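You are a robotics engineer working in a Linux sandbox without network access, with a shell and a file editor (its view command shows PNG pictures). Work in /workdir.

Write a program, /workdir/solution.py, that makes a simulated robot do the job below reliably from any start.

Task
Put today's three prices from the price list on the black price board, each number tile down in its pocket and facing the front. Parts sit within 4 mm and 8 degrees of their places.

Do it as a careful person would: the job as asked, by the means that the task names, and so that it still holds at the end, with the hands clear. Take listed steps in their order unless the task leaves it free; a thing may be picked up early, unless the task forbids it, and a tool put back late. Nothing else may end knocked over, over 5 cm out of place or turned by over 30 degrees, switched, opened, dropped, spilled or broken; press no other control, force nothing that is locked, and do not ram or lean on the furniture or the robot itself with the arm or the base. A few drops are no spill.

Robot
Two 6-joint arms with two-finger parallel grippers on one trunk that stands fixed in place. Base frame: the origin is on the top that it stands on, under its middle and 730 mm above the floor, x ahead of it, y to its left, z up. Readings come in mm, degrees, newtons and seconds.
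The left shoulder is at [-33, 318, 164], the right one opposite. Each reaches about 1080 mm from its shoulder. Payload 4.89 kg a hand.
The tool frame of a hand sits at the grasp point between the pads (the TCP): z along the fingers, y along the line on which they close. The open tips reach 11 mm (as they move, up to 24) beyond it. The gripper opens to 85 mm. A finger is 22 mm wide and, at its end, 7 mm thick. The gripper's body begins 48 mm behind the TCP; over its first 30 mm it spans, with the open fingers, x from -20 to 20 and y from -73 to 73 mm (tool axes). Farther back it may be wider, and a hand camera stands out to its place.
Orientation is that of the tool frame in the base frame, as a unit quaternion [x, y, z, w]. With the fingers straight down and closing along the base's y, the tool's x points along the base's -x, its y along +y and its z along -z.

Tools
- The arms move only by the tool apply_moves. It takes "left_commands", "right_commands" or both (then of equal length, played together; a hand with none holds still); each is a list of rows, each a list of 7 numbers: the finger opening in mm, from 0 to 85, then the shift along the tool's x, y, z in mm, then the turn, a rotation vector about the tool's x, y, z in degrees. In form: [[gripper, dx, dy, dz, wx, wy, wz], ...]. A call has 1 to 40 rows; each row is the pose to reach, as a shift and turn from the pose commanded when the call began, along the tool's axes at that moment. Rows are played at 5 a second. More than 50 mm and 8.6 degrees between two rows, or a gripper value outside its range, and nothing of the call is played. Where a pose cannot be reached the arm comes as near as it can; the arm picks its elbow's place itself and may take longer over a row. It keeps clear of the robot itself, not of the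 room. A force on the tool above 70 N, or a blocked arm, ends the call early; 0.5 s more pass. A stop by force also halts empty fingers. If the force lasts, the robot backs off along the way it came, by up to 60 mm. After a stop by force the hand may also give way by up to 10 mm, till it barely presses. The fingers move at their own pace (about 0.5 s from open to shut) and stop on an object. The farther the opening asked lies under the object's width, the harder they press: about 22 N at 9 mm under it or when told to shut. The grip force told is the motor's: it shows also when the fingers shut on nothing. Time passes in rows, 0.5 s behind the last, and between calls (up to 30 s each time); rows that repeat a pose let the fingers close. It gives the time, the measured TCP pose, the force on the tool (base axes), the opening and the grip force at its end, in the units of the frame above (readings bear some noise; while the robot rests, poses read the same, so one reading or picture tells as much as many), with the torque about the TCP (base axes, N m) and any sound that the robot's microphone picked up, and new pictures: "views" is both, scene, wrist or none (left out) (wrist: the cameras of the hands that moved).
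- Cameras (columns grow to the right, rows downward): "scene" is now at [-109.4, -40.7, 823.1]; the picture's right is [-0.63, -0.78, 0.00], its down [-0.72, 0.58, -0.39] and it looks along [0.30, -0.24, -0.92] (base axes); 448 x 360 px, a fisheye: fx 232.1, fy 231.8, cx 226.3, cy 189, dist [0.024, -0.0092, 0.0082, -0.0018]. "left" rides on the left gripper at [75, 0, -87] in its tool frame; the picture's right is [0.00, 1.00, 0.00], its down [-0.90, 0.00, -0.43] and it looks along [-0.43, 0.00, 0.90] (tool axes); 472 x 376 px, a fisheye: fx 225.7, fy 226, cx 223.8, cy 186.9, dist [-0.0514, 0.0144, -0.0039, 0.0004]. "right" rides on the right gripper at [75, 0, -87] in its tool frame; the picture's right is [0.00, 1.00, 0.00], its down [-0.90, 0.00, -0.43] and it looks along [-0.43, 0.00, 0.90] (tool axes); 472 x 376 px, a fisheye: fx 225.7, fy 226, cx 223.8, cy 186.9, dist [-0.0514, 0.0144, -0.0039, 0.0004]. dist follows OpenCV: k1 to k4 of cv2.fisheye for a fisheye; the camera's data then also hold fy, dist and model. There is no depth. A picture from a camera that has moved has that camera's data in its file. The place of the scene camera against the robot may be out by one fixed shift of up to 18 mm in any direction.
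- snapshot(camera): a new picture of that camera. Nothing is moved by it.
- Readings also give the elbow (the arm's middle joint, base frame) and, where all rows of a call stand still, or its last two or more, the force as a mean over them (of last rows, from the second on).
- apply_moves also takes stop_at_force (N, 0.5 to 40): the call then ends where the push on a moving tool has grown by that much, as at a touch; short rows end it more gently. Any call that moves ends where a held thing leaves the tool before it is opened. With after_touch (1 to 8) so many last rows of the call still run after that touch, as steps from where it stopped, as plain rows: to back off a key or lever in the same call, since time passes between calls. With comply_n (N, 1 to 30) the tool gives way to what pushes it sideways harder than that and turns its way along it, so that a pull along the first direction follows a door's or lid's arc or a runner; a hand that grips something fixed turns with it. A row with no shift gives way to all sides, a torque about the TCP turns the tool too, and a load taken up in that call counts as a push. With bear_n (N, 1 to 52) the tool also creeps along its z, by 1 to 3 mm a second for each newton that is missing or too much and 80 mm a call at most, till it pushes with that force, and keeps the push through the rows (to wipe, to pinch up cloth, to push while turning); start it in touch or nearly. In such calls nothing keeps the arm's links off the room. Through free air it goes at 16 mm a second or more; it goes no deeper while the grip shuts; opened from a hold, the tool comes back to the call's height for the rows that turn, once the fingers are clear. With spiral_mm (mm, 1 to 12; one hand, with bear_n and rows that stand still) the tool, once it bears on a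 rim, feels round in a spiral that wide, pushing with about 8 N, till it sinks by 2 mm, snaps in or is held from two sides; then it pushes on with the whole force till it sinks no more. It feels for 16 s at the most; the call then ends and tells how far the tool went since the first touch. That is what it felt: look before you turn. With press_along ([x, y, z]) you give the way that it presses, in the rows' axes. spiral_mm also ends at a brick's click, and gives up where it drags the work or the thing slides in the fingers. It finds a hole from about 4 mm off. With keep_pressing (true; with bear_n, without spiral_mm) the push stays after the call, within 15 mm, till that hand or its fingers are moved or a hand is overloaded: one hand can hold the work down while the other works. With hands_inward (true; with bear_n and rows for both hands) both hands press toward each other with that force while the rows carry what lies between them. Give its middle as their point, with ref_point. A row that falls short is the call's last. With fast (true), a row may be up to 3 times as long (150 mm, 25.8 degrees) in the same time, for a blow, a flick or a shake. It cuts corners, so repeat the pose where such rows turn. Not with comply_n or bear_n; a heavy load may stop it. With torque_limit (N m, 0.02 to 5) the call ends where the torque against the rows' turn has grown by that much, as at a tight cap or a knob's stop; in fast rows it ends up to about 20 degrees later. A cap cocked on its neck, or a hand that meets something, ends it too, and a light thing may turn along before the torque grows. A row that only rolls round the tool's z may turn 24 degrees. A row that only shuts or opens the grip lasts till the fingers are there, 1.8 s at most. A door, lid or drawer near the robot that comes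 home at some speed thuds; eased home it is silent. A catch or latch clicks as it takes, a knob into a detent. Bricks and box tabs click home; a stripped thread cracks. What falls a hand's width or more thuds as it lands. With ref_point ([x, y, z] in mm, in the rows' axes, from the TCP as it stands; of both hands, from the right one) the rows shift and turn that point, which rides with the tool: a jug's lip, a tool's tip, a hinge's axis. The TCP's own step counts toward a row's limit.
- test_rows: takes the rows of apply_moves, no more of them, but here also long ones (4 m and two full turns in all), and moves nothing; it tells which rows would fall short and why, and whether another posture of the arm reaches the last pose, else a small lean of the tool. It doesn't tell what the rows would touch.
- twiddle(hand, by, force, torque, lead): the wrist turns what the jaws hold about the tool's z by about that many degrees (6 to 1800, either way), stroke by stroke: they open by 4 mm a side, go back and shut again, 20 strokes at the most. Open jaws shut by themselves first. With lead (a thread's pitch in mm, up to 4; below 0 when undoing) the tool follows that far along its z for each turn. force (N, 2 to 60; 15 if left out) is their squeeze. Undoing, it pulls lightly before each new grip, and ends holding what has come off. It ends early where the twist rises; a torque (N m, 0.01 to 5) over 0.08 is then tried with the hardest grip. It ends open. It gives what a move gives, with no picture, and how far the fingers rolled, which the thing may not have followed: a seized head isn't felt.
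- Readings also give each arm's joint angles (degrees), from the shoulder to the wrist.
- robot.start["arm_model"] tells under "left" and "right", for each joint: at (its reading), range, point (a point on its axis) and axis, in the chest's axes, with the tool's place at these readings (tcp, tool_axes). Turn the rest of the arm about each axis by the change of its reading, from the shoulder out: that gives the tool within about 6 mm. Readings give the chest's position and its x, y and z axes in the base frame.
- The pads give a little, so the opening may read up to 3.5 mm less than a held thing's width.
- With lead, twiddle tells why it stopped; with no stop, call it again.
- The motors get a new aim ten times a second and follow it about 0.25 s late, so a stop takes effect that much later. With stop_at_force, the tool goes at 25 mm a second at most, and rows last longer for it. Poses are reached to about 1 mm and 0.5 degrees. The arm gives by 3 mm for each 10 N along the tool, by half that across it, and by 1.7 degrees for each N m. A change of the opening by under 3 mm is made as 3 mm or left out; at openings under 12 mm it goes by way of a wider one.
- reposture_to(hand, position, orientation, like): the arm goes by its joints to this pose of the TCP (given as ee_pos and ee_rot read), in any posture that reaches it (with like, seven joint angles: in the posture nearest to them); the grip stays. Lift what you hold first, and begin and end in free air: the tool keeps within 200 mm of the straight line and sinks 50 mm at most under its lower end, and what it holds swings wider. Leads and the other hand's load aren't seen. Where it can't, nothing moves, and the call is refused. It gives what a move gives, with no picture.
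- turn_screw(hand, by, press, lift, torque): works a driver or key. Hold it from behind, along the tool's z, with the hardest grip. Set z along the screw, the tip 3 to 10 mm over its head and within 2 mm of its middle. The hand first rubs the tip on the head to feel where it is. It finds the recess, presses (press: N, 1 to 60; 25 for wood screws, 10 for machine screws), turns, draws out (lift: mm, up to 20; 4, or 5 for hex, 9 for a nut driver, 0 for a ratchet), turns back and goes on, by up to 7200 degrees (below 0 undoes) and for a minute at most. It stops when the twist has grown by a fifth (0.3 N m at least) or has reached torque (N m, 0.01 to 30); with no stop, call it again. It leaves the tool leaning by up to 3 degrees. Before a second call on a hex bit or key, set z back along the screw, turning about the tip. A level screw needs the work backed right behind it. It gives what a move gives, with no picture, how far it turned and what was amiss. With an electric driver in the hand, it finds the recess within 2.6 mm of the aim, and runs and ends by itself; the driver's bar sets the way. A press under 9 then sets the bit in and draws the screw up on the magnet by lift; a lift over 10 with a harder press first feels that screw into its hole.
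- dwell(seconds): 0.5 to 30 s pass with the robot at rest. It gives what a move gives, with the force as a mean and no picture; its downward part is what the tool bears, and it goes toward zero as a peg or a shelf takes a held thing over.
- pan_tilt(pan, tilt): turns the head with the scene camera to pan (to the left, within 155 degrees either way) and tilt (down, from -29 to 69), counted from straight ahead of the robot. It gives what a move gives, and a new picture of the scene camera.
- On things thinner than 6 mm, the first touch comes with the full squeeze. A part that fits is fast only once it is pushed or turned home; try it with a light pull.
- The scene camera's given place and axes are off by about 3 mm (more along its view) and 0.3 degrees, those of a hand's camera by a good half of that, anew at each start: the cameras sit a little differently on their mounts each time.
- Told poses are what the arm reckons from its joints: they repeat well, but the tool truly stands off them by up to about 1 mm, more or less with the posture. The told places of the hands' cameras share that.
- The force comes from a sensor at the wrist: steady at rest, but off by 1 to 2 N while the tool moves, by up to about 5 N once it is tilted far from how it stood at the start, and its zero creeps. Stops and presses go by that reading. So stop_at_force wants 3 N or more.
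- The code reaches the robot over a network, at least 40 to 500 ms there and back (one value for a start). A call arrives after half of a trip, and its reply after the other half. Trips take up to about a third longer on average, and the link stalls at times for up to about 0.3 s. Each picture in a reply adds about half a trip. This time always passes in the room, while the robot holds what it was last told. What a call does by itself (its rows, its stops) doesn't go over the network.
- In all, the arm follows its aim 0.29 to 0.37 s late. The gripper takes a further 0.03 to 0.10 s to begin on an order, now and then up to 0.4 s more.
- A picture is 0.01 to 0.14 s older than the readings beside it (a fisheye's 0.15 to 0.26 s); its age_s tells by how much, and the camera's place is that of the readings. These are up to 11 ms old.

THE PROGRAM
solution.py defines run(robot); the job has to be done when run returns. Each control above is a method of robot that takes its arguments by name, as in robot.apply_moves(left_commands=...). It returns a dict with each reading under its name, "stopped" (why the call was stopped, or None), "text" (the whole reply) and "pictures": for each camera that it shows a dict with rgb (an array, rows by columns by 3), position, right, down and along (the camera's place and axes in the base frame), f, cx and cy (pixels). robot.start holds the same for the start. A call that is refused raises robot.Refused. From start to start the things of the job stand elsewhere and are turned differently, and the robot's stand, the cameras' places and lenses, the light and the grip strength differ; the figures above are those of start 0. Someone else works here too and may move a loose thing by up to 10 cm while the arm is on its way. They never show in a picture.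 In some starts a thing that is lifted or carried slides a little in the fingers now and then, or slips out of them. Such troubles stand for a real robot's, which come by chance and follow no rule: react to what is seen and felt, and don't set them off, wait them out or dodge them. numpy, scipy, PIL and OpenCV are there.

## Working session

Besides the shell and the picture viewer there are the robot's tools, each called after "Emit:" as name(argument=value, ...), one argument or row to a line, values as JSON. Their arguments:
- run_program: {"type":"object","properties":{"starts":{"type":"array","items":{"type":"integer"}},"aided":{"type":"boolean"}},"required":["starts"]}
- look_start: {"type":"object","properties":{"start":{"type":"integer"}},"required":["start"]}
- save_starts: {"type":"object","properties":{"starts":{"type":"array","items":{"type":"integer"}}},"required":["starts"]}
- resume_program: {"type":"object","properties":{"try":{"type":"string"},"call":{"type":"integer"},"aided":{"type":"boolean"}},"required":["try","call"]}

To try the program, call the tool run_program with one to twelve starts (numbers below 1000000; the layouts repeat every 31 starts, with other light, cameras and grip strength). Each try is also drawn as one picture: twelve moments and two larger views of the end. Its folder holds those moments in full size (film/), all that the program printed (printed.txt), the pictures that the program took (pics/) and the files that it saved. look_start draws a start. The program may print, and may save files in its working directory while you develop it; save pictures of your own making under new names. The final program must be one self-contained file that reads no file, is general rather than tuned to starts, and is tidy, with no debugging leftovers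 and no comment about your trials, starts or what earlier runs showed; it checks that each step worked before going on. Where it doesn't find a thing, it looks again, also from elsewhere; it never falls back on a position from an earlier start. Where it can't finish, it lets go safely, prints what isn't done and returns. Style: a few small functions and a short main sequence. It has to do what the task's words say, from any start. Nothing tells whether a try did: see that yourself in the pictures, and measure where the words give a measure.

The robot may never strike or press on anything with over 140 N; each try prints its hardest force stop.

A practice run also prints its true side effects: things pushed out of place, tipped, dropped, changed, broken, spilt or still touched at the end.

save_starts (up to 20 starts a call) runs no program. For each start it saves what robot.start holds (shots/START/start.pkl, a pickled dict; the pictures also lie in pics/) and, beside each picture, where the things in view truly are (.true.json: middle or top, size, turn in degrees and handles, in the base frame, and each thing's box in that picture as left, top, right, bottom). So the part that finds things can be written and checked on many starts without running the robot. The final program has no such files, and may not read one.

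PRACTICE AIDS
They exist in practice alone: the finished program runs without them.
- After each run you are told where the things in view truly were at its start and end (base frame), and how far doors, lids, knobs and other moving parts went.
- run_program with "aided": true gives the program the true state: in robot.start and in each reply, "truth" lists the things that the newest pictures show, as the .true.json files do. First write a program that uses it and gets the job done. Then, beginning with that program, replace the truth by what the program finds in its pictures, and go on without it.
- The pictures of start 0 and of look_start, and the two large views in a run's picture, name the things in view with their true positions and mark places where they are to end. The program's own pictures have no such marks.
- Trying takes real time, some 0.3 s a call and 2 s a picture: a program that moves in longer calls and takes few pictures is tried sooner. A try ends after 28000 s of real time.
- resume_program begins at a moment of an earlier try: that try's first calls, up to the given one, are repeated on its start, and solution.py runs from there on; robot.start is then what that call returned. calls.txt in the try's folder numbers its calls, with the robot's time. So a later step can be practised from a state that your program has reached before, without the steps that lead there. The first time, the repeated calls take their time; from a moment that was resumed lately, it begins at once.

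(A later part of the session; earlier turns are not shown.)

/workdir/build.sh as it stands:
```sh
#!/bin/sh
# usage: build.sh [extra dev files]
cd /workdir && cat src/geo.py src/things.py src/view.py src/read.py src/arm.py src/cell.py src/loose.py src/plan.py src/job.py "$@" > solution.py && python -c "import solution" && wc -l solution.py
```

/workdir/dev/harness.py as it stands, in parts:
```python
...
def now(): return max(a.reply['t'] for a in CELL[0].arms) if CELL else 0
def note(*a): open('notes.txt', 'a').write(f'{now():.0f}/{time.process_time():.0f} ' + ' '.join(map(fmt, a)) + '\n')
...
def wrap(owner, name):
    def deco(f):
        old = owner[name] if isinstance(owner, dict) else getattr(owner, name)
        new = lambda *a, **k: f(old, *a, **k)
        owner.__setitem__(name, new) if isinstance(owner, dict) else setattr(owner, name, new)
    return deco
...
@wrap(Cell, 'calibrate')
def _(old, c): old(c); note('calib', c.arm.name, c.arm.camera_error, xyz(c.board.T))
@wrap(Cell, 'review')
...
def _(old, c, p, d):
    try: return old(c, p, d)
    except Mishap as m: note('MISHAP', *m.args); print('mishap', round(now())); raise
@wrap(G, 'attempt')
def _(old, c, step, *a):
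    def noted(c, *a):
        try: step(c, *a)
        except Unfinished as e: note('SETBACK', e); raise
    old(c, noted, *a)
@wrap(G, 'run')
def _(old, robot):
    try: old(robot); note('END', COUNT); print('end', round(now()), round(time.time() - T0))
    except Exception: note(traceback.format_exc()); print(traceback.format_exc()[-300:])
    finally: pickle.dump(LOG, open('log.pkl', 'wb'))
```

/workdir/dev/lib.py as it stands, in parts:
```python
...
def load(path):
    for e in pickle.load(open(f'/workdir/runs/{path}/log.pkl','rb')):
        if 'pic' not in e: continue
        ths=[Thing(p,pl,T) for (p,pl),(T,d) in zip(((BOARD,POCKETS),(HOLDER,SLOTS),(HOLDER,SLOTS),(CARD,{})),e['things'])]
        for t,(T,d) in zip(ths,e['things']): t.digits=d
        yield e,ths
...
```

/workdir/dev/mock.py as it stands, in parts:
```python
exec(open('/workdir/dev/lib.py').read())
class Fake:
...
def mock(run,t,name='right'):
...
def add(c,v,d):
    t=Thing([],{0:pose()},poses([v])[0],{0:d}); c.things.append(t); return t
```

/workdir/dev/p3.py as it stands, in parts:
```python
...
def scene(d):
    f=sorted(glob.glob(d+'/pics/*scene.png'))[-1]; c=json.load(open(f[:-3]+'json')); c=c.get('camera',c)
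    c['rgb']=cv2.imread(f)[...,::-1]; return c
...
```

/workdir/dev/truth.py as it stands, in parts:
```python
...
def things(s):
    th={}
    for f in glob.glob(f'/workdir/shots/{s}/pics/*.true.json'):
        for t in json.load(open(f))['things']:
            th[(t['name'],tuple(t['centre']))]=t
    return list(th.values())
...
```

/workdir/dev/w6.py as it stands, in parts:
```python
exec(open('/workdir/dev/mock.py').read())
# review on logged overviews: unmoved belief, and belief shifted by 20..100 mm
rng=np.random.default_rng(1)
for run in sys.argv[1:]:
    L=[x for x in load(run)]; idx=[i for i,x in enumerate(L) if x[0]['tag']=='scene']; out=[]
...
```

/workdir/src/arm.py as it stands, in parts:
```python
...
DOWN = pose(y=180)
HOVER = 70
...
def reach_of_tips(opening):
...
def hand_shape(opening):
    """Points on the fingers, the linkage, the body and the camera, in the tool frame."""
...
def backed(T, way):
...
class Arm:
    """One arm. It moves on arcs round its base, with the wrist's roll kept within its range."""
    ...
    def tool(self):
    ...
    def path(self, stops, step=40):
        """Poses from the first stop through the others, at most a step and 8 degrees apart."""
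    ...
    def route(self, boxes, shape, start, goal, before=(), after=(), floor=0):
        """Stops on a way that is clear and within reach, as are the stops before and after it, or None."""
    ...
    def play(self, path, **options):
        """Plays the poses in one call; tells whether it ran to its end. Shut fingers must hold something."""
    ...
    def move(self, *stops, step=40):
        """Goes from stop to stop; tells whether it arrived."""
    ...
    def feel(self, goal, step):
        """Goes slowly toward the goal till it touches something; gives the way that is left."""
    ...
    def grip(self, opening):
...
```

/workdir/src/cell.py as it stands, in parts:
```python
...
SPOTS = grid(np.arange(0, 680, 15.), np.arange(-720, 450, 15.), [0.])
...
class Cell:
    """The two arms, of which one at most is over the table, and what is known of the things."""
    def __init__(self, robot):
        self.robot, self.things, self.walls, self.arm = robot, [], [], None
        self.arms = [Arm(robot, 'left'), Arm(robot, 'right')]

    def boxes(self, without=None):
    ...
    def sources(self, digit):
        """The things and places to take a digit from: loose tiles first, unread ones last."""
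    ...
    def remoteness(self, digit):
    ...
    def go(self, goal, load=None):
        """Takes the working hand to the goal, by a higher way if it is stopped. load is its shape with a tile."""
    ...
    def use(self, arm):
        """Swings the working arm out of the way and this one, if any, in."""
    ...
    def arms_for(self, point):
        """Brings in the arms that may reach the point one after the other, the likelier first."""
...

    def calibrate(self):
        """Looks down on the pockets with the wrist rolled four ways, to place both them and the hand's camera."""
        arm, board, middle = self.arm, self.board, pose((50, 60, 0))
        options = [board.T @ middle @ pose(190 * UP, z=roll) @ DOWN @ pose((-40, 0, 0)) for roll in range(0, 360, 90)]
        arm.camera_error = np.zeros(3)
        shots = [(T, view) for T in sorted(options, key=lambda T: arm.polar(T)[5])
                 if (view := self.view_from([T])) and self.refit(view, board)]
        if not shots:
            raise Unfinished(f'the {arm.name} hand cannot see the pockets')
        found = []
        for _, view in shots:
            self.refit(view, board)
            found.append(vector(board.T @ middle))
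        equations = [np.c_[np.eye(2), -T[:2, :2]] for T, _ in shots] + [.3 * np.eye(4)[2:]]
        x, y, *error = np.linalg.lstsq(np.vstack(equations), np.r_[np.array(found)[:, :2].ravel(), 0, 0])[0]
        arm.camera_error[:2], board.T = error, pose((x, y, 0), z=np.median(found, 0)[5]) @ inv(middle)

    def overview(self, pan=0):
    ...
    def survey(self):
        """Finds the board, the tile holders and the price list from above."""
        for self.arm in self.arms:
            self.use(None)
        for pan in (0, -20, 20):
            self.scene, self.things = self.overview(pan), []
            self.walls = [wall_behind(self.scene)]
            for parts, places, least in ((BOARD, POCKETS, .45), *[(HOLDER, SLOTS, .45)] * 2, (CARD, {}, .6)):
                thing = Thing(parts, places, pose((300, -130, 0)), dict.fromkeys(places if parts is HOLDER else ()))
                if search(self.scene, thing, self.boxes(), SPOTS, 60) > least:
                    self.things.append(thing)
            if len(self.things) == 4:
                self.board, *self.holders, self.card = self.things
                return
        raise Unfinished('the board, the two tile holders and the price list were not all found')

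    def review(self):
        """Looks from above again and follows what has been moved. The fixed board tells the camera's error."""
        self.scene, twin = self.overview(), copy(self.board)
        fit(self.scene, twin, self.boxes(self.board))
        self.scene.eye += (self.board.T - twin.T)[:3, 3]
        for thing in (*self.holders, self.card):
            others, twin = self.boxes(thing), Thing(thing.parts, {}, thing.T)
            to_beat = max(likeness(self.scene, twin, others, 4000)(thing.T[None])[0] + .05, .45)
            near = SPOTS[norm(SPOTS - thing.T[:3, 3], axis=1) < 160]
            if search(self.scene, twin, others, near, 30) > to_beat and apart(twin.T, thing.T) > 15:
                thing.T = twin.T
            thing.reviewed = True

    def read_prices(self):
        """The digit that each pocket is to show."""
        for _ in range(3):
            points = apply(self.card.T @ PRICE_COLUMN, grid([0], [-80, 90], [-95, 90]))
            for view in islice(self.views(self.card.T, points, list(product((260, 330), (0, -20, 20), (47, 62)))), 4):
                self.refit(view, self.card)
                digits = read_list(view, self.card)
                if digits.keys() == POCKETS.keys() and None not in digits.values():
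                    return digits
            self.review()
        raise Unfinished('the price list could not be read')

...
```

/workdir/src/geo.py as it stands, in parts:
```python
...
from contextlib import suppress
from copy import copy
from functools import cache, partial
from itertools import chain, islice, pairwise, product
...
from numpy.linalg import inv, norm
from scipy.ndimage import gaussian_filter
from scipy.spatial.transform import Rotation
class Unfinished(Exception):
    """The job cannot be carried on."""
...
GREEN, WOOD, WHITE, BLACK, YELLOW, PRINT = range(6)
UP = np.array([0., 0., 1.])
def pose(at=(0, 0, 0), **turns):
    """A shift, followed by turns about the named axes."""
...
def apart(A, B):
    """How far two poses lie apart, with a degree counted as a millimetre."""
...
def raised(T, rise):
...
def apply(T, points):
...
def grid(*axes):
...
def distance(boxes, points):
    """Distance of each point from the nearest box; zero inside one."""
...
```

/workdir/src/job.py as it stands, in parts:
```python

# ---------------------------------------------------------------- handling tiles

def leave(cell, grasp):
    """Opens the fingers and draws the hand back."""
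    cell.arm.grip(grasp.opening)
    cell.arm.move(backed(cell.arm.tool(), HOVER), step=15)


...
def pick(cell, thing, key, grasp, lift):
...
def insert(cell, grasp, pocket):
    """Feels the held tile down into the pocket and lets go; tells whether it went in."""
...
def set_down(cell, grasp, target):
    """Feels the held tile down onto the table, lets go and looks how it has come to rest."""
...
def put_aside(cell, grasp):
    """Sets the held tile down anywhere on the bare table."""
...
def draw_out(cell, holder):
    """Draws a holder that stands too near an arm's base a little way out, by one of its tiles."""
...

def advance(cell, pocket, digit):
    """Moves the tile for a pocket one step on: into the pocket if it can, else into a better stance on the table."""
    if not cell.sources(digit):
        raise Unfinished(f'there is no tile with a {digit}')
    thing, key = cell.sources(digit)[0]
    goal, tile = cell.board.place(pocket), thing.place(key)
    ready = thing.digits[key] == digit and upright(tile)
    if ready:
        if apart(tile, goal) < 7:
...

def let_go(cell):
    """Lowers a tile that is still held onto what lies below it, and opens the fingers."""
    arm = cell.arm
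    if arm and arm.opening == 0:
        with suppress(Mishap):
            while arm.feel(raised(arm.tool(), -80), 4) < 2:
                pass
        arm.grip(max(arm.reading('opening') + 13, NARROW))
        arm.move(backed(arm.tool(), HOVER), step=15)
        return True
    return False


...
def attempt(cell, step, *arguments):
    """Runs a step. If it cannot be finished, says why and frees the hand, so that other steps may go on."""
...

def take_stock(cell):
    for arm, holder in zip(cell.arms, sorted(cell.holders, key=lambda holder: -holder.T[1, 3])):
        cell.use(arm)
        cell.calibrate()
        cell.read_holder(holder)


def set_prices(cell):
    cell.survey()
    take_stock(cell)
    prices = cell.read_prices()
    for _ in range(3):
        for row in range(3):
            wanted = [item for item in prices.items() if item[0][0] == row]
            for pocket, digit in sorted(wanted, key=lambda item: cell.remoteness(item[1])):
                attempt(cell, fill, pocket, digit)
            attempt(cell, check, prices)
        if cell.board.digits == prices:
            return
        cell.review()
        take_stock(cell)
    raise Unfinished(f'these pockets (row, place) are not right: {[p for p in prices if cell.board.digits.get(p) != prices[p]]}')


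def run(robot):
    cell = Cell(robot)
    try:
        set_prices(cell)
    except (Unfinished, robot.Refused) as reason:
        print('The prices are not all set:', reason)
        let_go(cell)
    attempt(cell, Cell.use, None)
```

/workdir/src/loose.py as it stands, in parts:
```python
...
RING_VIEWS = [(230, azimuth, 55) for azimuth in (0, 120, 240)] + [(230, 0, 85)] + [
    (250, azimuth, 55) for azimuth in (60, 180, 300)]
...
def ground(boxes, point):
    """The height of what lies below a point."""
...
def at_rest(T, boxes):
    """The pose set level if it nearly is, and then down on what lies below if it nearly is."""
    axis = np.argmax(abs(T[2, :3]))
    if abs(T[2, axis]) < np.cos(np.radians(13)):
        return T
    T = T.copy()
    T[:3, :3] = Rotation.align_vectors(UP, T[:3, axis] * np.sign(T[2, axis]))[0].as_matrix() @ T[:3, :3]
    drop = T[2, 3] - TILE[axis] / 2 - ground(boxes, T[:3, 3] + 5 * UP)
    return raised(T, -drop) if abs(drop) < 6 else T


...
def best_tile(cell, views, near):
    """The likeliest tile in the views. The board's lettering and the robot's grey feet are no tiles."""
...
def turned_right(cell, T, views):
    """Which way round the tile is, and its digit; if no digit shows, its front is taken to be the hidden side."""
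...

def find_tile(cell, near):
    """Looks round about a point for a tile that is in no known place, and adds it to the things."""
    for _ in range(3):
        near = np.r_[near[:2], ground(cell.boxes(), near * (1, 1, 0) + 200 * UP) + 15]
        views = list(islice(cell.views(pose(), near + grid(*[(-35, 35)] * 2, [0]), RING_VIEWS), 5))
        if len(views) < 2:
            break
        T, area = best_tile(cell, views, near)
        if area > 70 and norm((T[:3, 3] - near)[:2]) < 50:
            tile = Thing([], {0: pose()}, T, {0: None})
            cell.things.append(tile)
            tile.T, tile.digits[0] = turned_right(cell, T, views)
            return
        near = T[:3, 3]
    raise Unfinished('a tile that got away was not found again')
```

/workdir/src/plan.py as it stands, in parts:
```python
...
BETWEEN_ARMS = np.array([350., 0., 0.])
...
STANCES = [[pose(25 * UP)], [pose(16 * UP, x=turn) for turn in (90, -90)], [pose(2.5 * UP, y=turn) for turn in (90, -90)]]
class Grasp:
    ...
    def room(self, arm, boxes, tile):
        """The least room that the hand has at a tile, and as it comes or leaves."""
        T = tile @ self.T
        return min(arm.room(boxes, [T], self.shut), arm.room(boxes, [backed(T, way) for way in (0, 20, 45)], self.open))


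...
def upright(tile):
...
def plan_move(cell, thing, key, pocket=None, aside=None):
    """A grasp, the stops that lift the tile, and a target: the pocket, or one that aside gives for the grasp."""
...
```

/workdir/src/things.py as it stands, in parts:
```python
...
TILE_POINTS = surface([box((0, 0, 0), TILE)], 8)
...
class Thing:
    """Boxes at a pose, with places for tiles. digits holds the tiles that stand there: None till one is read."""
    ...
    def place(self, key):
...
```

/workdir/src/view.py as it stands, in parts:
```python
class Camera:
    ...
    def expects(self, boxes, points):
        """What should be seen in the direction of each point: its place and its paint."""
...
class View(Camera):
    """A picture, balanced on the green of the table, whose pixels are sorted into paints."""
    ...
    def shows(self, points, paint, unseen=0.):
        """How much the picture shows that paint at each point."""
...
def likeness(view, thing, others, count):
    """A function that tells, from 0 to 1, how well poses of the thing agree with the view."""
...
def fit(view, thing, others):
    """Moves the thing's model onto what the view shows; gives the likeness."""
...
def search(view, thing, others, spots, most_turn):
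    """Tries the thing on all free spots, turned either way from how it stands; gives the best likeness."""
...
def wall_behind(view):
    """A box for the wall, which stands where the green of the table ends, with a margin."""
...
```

View /workdir/dev/out.png

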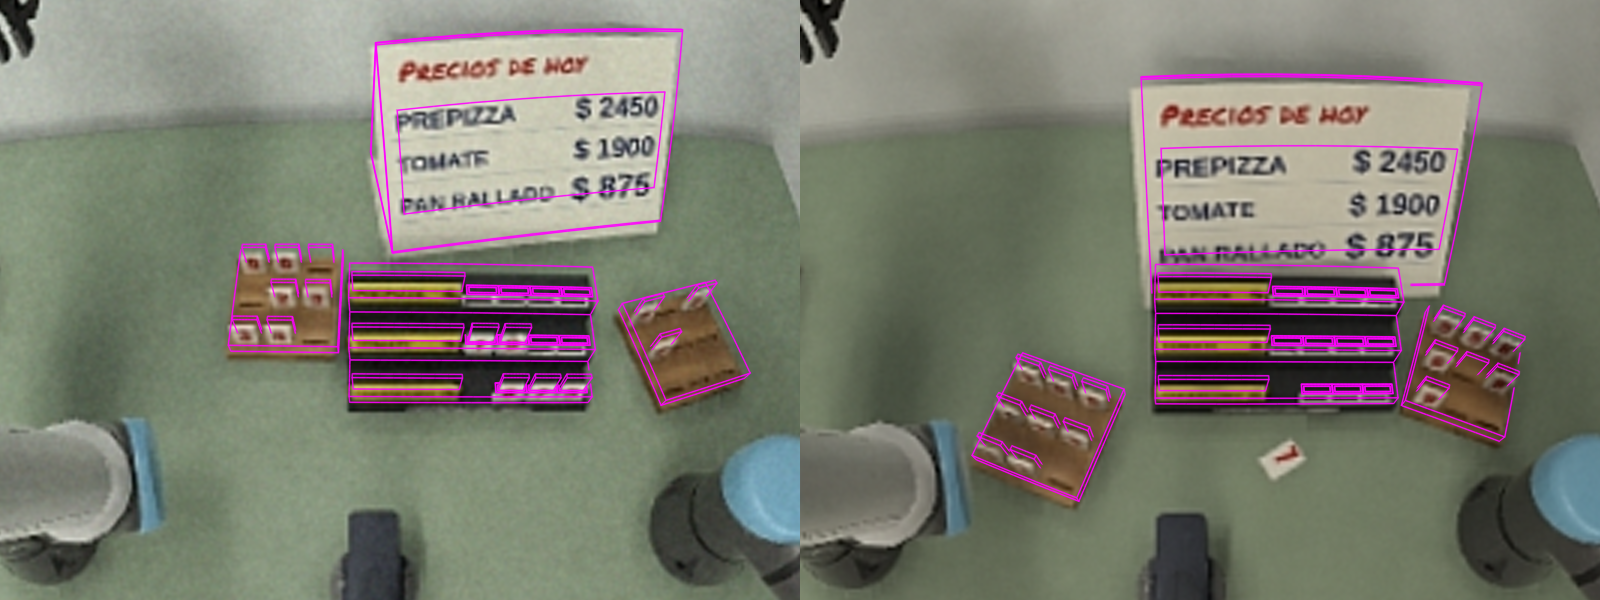

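```bash
cd /workdir; export OMP_NUM_THREADS=1 OPENBLAS_NUM_THREADS=1; python - <<'E'
s=open('src/cell.py').read()
a=s.index("    def review(self):"); b=s.index("    def read_prices(self):")
s=s[:a]+'''    def review(self):
        """Looks from above again and follows what has been moved. A shift that most things share is the camera's."""
        self.scene = self.overview()
        twins = {thing: Thing(thing.parts, {}, thing.T) for thing in (self.board, *self.holders, self.card)}
        for thing, twin in twins.items():
            fit(self.scene, twin, self.boxes(thing))
        self.scene.eye += np.median([(thing.T - twin.T)[:3, 3] for thing, twin in twins.items()], 0)
        for thing in (*self.holders, self.card):
            others, twin = self.boxes(thing), Thing(thing.parts, {}, thing.T)
            to_beat = max(likeness(self.scene, twin, others, 4000)(thing.T[None])[0] + .05, .45)
            near = SPOTS[norm(SPOTS - thing.T[:3, 3], axis=1) < 160]
            if search(self.scene, twin, others, near, 30) > to_beat and apart(twin.T, thing.T) > 20:
                thing.T = twin.T
            thing.reviewed = True

'''+s[b:]
s=s.replace("""                self.board, *self.holders, self.card = self.things
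                return""","""                self.board, *self.holders, self.card = self.things
                self.first_scene = self.scene
                return""")
s=s.replace("""        self.arms = [Arm(robot, 'left'), Arm(robot, 'right')]
""","""        self.arms, self.drags_left = [Arm(robot, 'left'), Arm(robot, 'right')], 6
""")
open('src/cell.py','w').write(s)

s=open('src/geo.py').read()
s=s.replace("from copy import copy\n","").replace("import gaussian_filter","import gaussian_filter, uniform_filter")
open('src/geo.py','w').write(s)

s=open('src/plan.py').read()
s=s.replace("""        return min(arm.room(boxes, [T], self.shut), arm.room(boxes, [backed(T, way) for way in (0, 20, 45)], self.open))""",
"""        coming = [backed(T, way) for way in (0, 20, 45, HOVER)]
        return min(arm.room(boxes, [T], self.shut), arm.room(boxes, coming, self.open))""")
open('src/plan.py','w').write(s)

s=open('src/loose.py').read()
s=s.replace('''    """The pose set level if it nearly is, and then down on what lies below if it nearly is."""
    axis = np.argmax(abs(T[2, :3]))
    if abs(T[2, axis]) < np.cos(np.radians(13)):
''','''    """The pose set level if it nearly is or has nothing to lean on, and then down on what lies just below."""
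    axis = np.argmax(abs(T[2, :3]))
    if abs(T[2, axis]) < np.cos(np.radians(13)) and distance(boxes, apply(T, TILE_POINTS)).min() < 10:
''')
a=s.index("def find_tile(")
s=s[:a]+'''def new_white(cell):
    """The place where a new look from above shows something white on what was bare table."""
    cell.review()
    spots = grid(np.arange(-150, 750, 5.), np.arange(-800, 500, 5.), [3.])
    gain = cell.scene.shows(spots, WHITE) * cell.first_scene.shows(spots, GREEN)
    gain = uniform_filter((gain * (cell.scene.expects(cell.boxes(), spots)[1] == GREEN)).reshape(180, -1), 5)
    return spots[np.argmax(gain)] if gain.max() > .6 else None


def find_tile(cell, near):
    """Looks round about a point, or else all over the table, for a tile in no known place, and adds it to the things."""
    for _ in range(4):
        near = np.r_[near[:2], ground(cell.boxes(), near * (1, 1, 0) + 200 * UP) + 15]
        views = list(islice(cell.views(pose(), near + grid(*[(-35, 35)] * 2, [0]), RING_VIEWS), 5))
        T, area = best_tile(cell, views, near) if len(views) > 1 else (pose(near), 0)
        if area > 85 and norm((T[:3, 3] - near)[:2]) < 50:
            tile = Thing([], {0: pose()}, T, {0: None})
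            cell.things.append(tile)
            tile.T, tile.digits[0] = turned_right(cell, T, views)
            return
        if area > 85 or (near := new_white(cell)) is None:
            near = T[:3, 3]
    raise Unfinished('a tile that got away was not found again')
'''
open('src/loose.py','w').write(s)

s=open('src/job.py').read()
a=s.index("def advance("); b=s.index("def let_go(")
s=s[:a]+'''def drag(cell, tile):
    """Presses the fingertips on a loose tile and drags it toward free space; tells whether it could."""
    boxes, middle, shape = cell.boxes(tile), tile.T[:3, 3], hand_shape(FINGERTIPS)
    outline = apply(raised(tile.T, 3), TILE_POINTS)
    shifts = sorted((40 * pose(z=turn)[:3, 0] for turn in range(0, 360, 30)),
                    key=lambda shift: -distance(boxes, np.r_[outline + shift / 2, outline + shift]).clip(0, 25).sum())
    top = np.r_[middle[:2], ground(tile.boxes(), middle + 50 * UP) + reach_of_tips(FINGERTIPS)]
    for arm in cell.arms_for(middle):
        for shift, roll in product(shifts[:3], range(0, 360, 45)):
            T = pose(top, z=roll) @ DOWN
            if (arm.room(boxes, arm.path([raised(T, HOVER), T, pose(shift) @ T], 10), shape) > 1
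                    and arm.route(boxes, shape, arm.tool(), raised(T, HOVER), after=[T, pose(shift) @ T])):
                arm.grip(FINGERTIPS)
                cell.go(raised(T, HOVER))
                arm.move(raised(T, 38))
                arm.feel(raised(T, -10), 3)
                arm.play(arm.path([arm.tool(), pose(shift) @ arm.tool()], 4), bear_n=6)
                arm.move(raised(arm.tool(), HOVER), step=15)
                cell.things.remove(tile)
                cell.drags_left -= 1
                find_tile(cell, middle + shift)
                return True
    return False


def advance(cell, pocket, digit):
    """Moves the tile for a pocket one step on: into the pocket if it can, else into a better stance on the table."""
    if not cell.sources(digit):
        raise Unfinished(f'there is no tile with a {digit}')
    thing, key = cell.sources(digit)[0]
    tile = thing.place(key)
    ready = thing.digits[key] == digit and upright(tile)
    if ready and (plan := plan_move(cell, thing, key, cell.board.place(pocket))):
        pick(cell, thing, key, *plan[:2])
        return insert(cell, plan[0], pocket) or put_aside(cell, plan[0])
    near = BETWEEN_ARMS if ready and thing not in cell.holders else tile[:3, 3]
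    for stances in STANCES:
        if plan := plan_move(cell, thing, key, aside=partial(table_targets, cell, stances, near)):
            pick(cell, thing, key, *plan[:2])
            return set_down(cell, plan[0], plan[2])
    if thing in cell.holders:
        draw_out(cell, thing)
    elif not (cell.drags_left and drag(cell, thing)):
        thing.digits[key] = STUCK


'''+s[b:]
s=s.replace("""            leave(cell, grasp)
            return True
        arm.move(raised(arm.tool(), HOVER - left), step=12)""","""            leave(cell, grasp)
            cell.board.digits[pocket] = None
            return True
        arm.move(raised(arm.tool(), HOVER - left), step=12)""")
s=s.replace("""- handling tiles

""","""- handling tiles

FINGERTIPS = 4
STUCK = -1


""")
a=s.index("def take_stock(")
s=s[:a]+'''def take_stock(cell):
    """Places the pockets for each hand, reads the holders, and looks again at tiles that are lying about."""
    for arm, holder in zip(cell.arms, sorted(cell.holders, key=lambda holder: -holder.T[1, 3])):
        attempt(cell, Cell.calibrate, arm)
        attempt(cell, Cell.read_holder, holder)
    for tile in [thing for thing in cell.things if not thing.parts]:
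        cell.things.remove(tile)
        attempt(cell, find_tile, tile.T[:3, 3])


def fill_board(cell, prices):
    for row in range(3):
        wanted = [(pocket, digit) for pocket, digit in prices.items() if pocket[0] == row]
        for pocket, digit in sorted(wanted, key=lambda pair: cell.remoteness(pair[1])):
            attempt(cell, fill, pocket, digit)
        attempt(cell, check, prices)


def set_prices(cell):
    cell.survey()
    take_stock(cell)
    prices = cell.read_prices()
    for _ in range(2):
        fill_board(cell, prices)
        if cell.board.digits == prices:
            return
        cell.review()
        take_stock(cell)
    fill_board(cell, prices)
    if wrong := [pocket for pocket in prices if cell.board.digits.get(pocket) != prices[pocket]]:
        raise Unfinished(f'these pockets (row from the front, place from the right) are not right: {wrong}')


def run(robot):
    cell = Cell(robot)
    try:
        set_prices(cell)
    except (Unfinished, robot.Refused) as reason:
        print('The prices are not all set:', reason)
        let_go(cell)
    attempt(cell, Cell.use, None)
'''
open('src/job.py','w').write(s)
s=open('src/cell.py').read()
s=s.replace('''    def calibrate(self):
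        """Looks down on the pockets with the wrist rolled four ways, to place both them and the hand's camera."""
        arm, board, middle = self.arm, self.board, pose((50, 60, 0))
''','''    def calibrate(self, arm):
        """Looks down on the pockets with the wrist rolled four ways, to place both them and the hand's camera."""
        self.use(arm)
        board, middle = self.board, pose((50, 60, 0))
''')
open('src/cell.py','w').write(s)
s=open('dev/harness.py').read()
s=s.replace("def _(old, c): old(c); note('calib'","def _(old, c, a): old(c, a); note('calib'")
s=s.replace("""        except Unfinished as e: note('SETBACK', e); raise
    old(c, noted, *a)""","""        except Unfinished as e: note('SETBACK', e); raise
    old(c, noted, *a)
PRINTED = set(); _print = print
def print(*a):
    line = ' '.join(map(str, a))[:90 if 'Trace' not in str(a) else 400]
    if line not in PRINTED: PRINTED.add(line); _print(line)
@wrap(G, 'drag')
def _(old, c, t): T = t.T; r = old(c, t); note('DRAG', T[:3, 3].round(), r); return r
@wrap(G, 'new_white')
def _(old, c): r = old(c); note('NEW_WHITE', r); return r""")
s=s.replace("print('mishap', round(now())); ","")
open('dev/harness.py','w').write(s)
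s=open('dev/lib.py').read()
open('dev/lib.py','w').write('from copy import copy\n'+s)
E
./build.sh dev/harness.py; python dev/w6.py 019_start143 019_start99 019_start100 019_start101  > /tmp/a & python dev/w6.py 016_start112 016_start98 016_start95 019_start127 >/tmp/b; wait; cat /tmp/a /tmp/b
cat > dev/w12.py <<'E'
exec(open('/workdir/dev/mock.py').read())
for run in sys.argv[1:]:
    L=[x for x in load(run)]; idx=[i for i,x in enumerate(L) if x[0]['tag']=='scene']; out=[]
    for i in idx[1:]:
        e,ths=L[i]; c=Cell(Fake()); c.things=ths; c.board,*c.holders,c.card=ths
        c.first_scene=View(L[idx[0]][0]['pic'],False); c.scene=View(e['pic'],False); c.walls=[wall_behind(c.scene)]; c.review=lambda:0
        r=new_white(c); out.append(r is not None and r[:2].astype(int).tolist())
    print(run,out)
E
python dev/w12.py 019_start101 019_start143 019_start127 016_start96; grep -h TRUE runs/019_start101/notes.txt | sed -n 2,3p
```

```text
1251 solution.py
143 0/0/0 [2:32]0/5/0 0/0/0 [2:54]0/10/0 0/43/0 [1:22]23/49/0
t99 0/0/0 [2:46]0/6/0 0/0/0 [1:31]4/0/0 0/0/0 [1:41]4/0/0
100 0/0/0 [1:98]8/0/0 0/0/0 [1:63]10/0/0 0/0/0 [3:61]0/0/17
101 0/0/0 [1:82]11/0/0 0/0/0 [3:62]0/0/16 0/0/0 [3:71]0/0/19
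112 0/0/0 [2:32]0/9/0 0/0/0 [2:54]0/7/0 0/0/0 [1:22]23/0/0
t98 0/0/0 [2:46]0/3/0 0/0/0 [1:31]6/0/0 0/0/0 [1:41]8/0/0
t95 0/0/0 [1:98]1/0/0 0/0/0 [1:63]5/0/0 0/0/0 [3:61]0/0/3
127 0/0/0 [1:82]3/0/0 0/0/0 [3:62]0/0/11 0/0/0 [3:71]0/0/8
019_start101 [[165, -480], [165, -480], [165, -480], [160, -480], [160, -480], [165, -480], [165, -480]]
019_start143 [[455, -415], [455, -415], [455, -415], [450, -410], [455, -415], [455, -415], [450, -410]]
019_start127 [False, False, False, False, False, False]
016_start96 [[420, -610], [515, -700], False, False, False, False, False, False, False, False]
183/25   TRUE {('seven', 163.0, -125.0, 3.0, -148.0, 90)}
273/30   TRUE {('seven', 120.0, -255.0, 25.0, 180.0, 0)}
```

```bash
cd /workdir; python - <<'E'
s=open('src/cell.py').read()
s=s.replace("""        self.scene.eye += np.median([(thing.T - twin.T)[:3, 3] for thing, twin in twins.items()], 0)
""","""        error = np.median([(thing.T - twin.T)[:3, 3] for thing, twin in twins.items()], 0)
        for view in (self.scene, self.first_scene):
            view.eye = view.camera['position'] + error
""")
open('src/cell.py','w').write(s)
E
./build.sh dev/harness.py
```

```text
1253 solution.py
```

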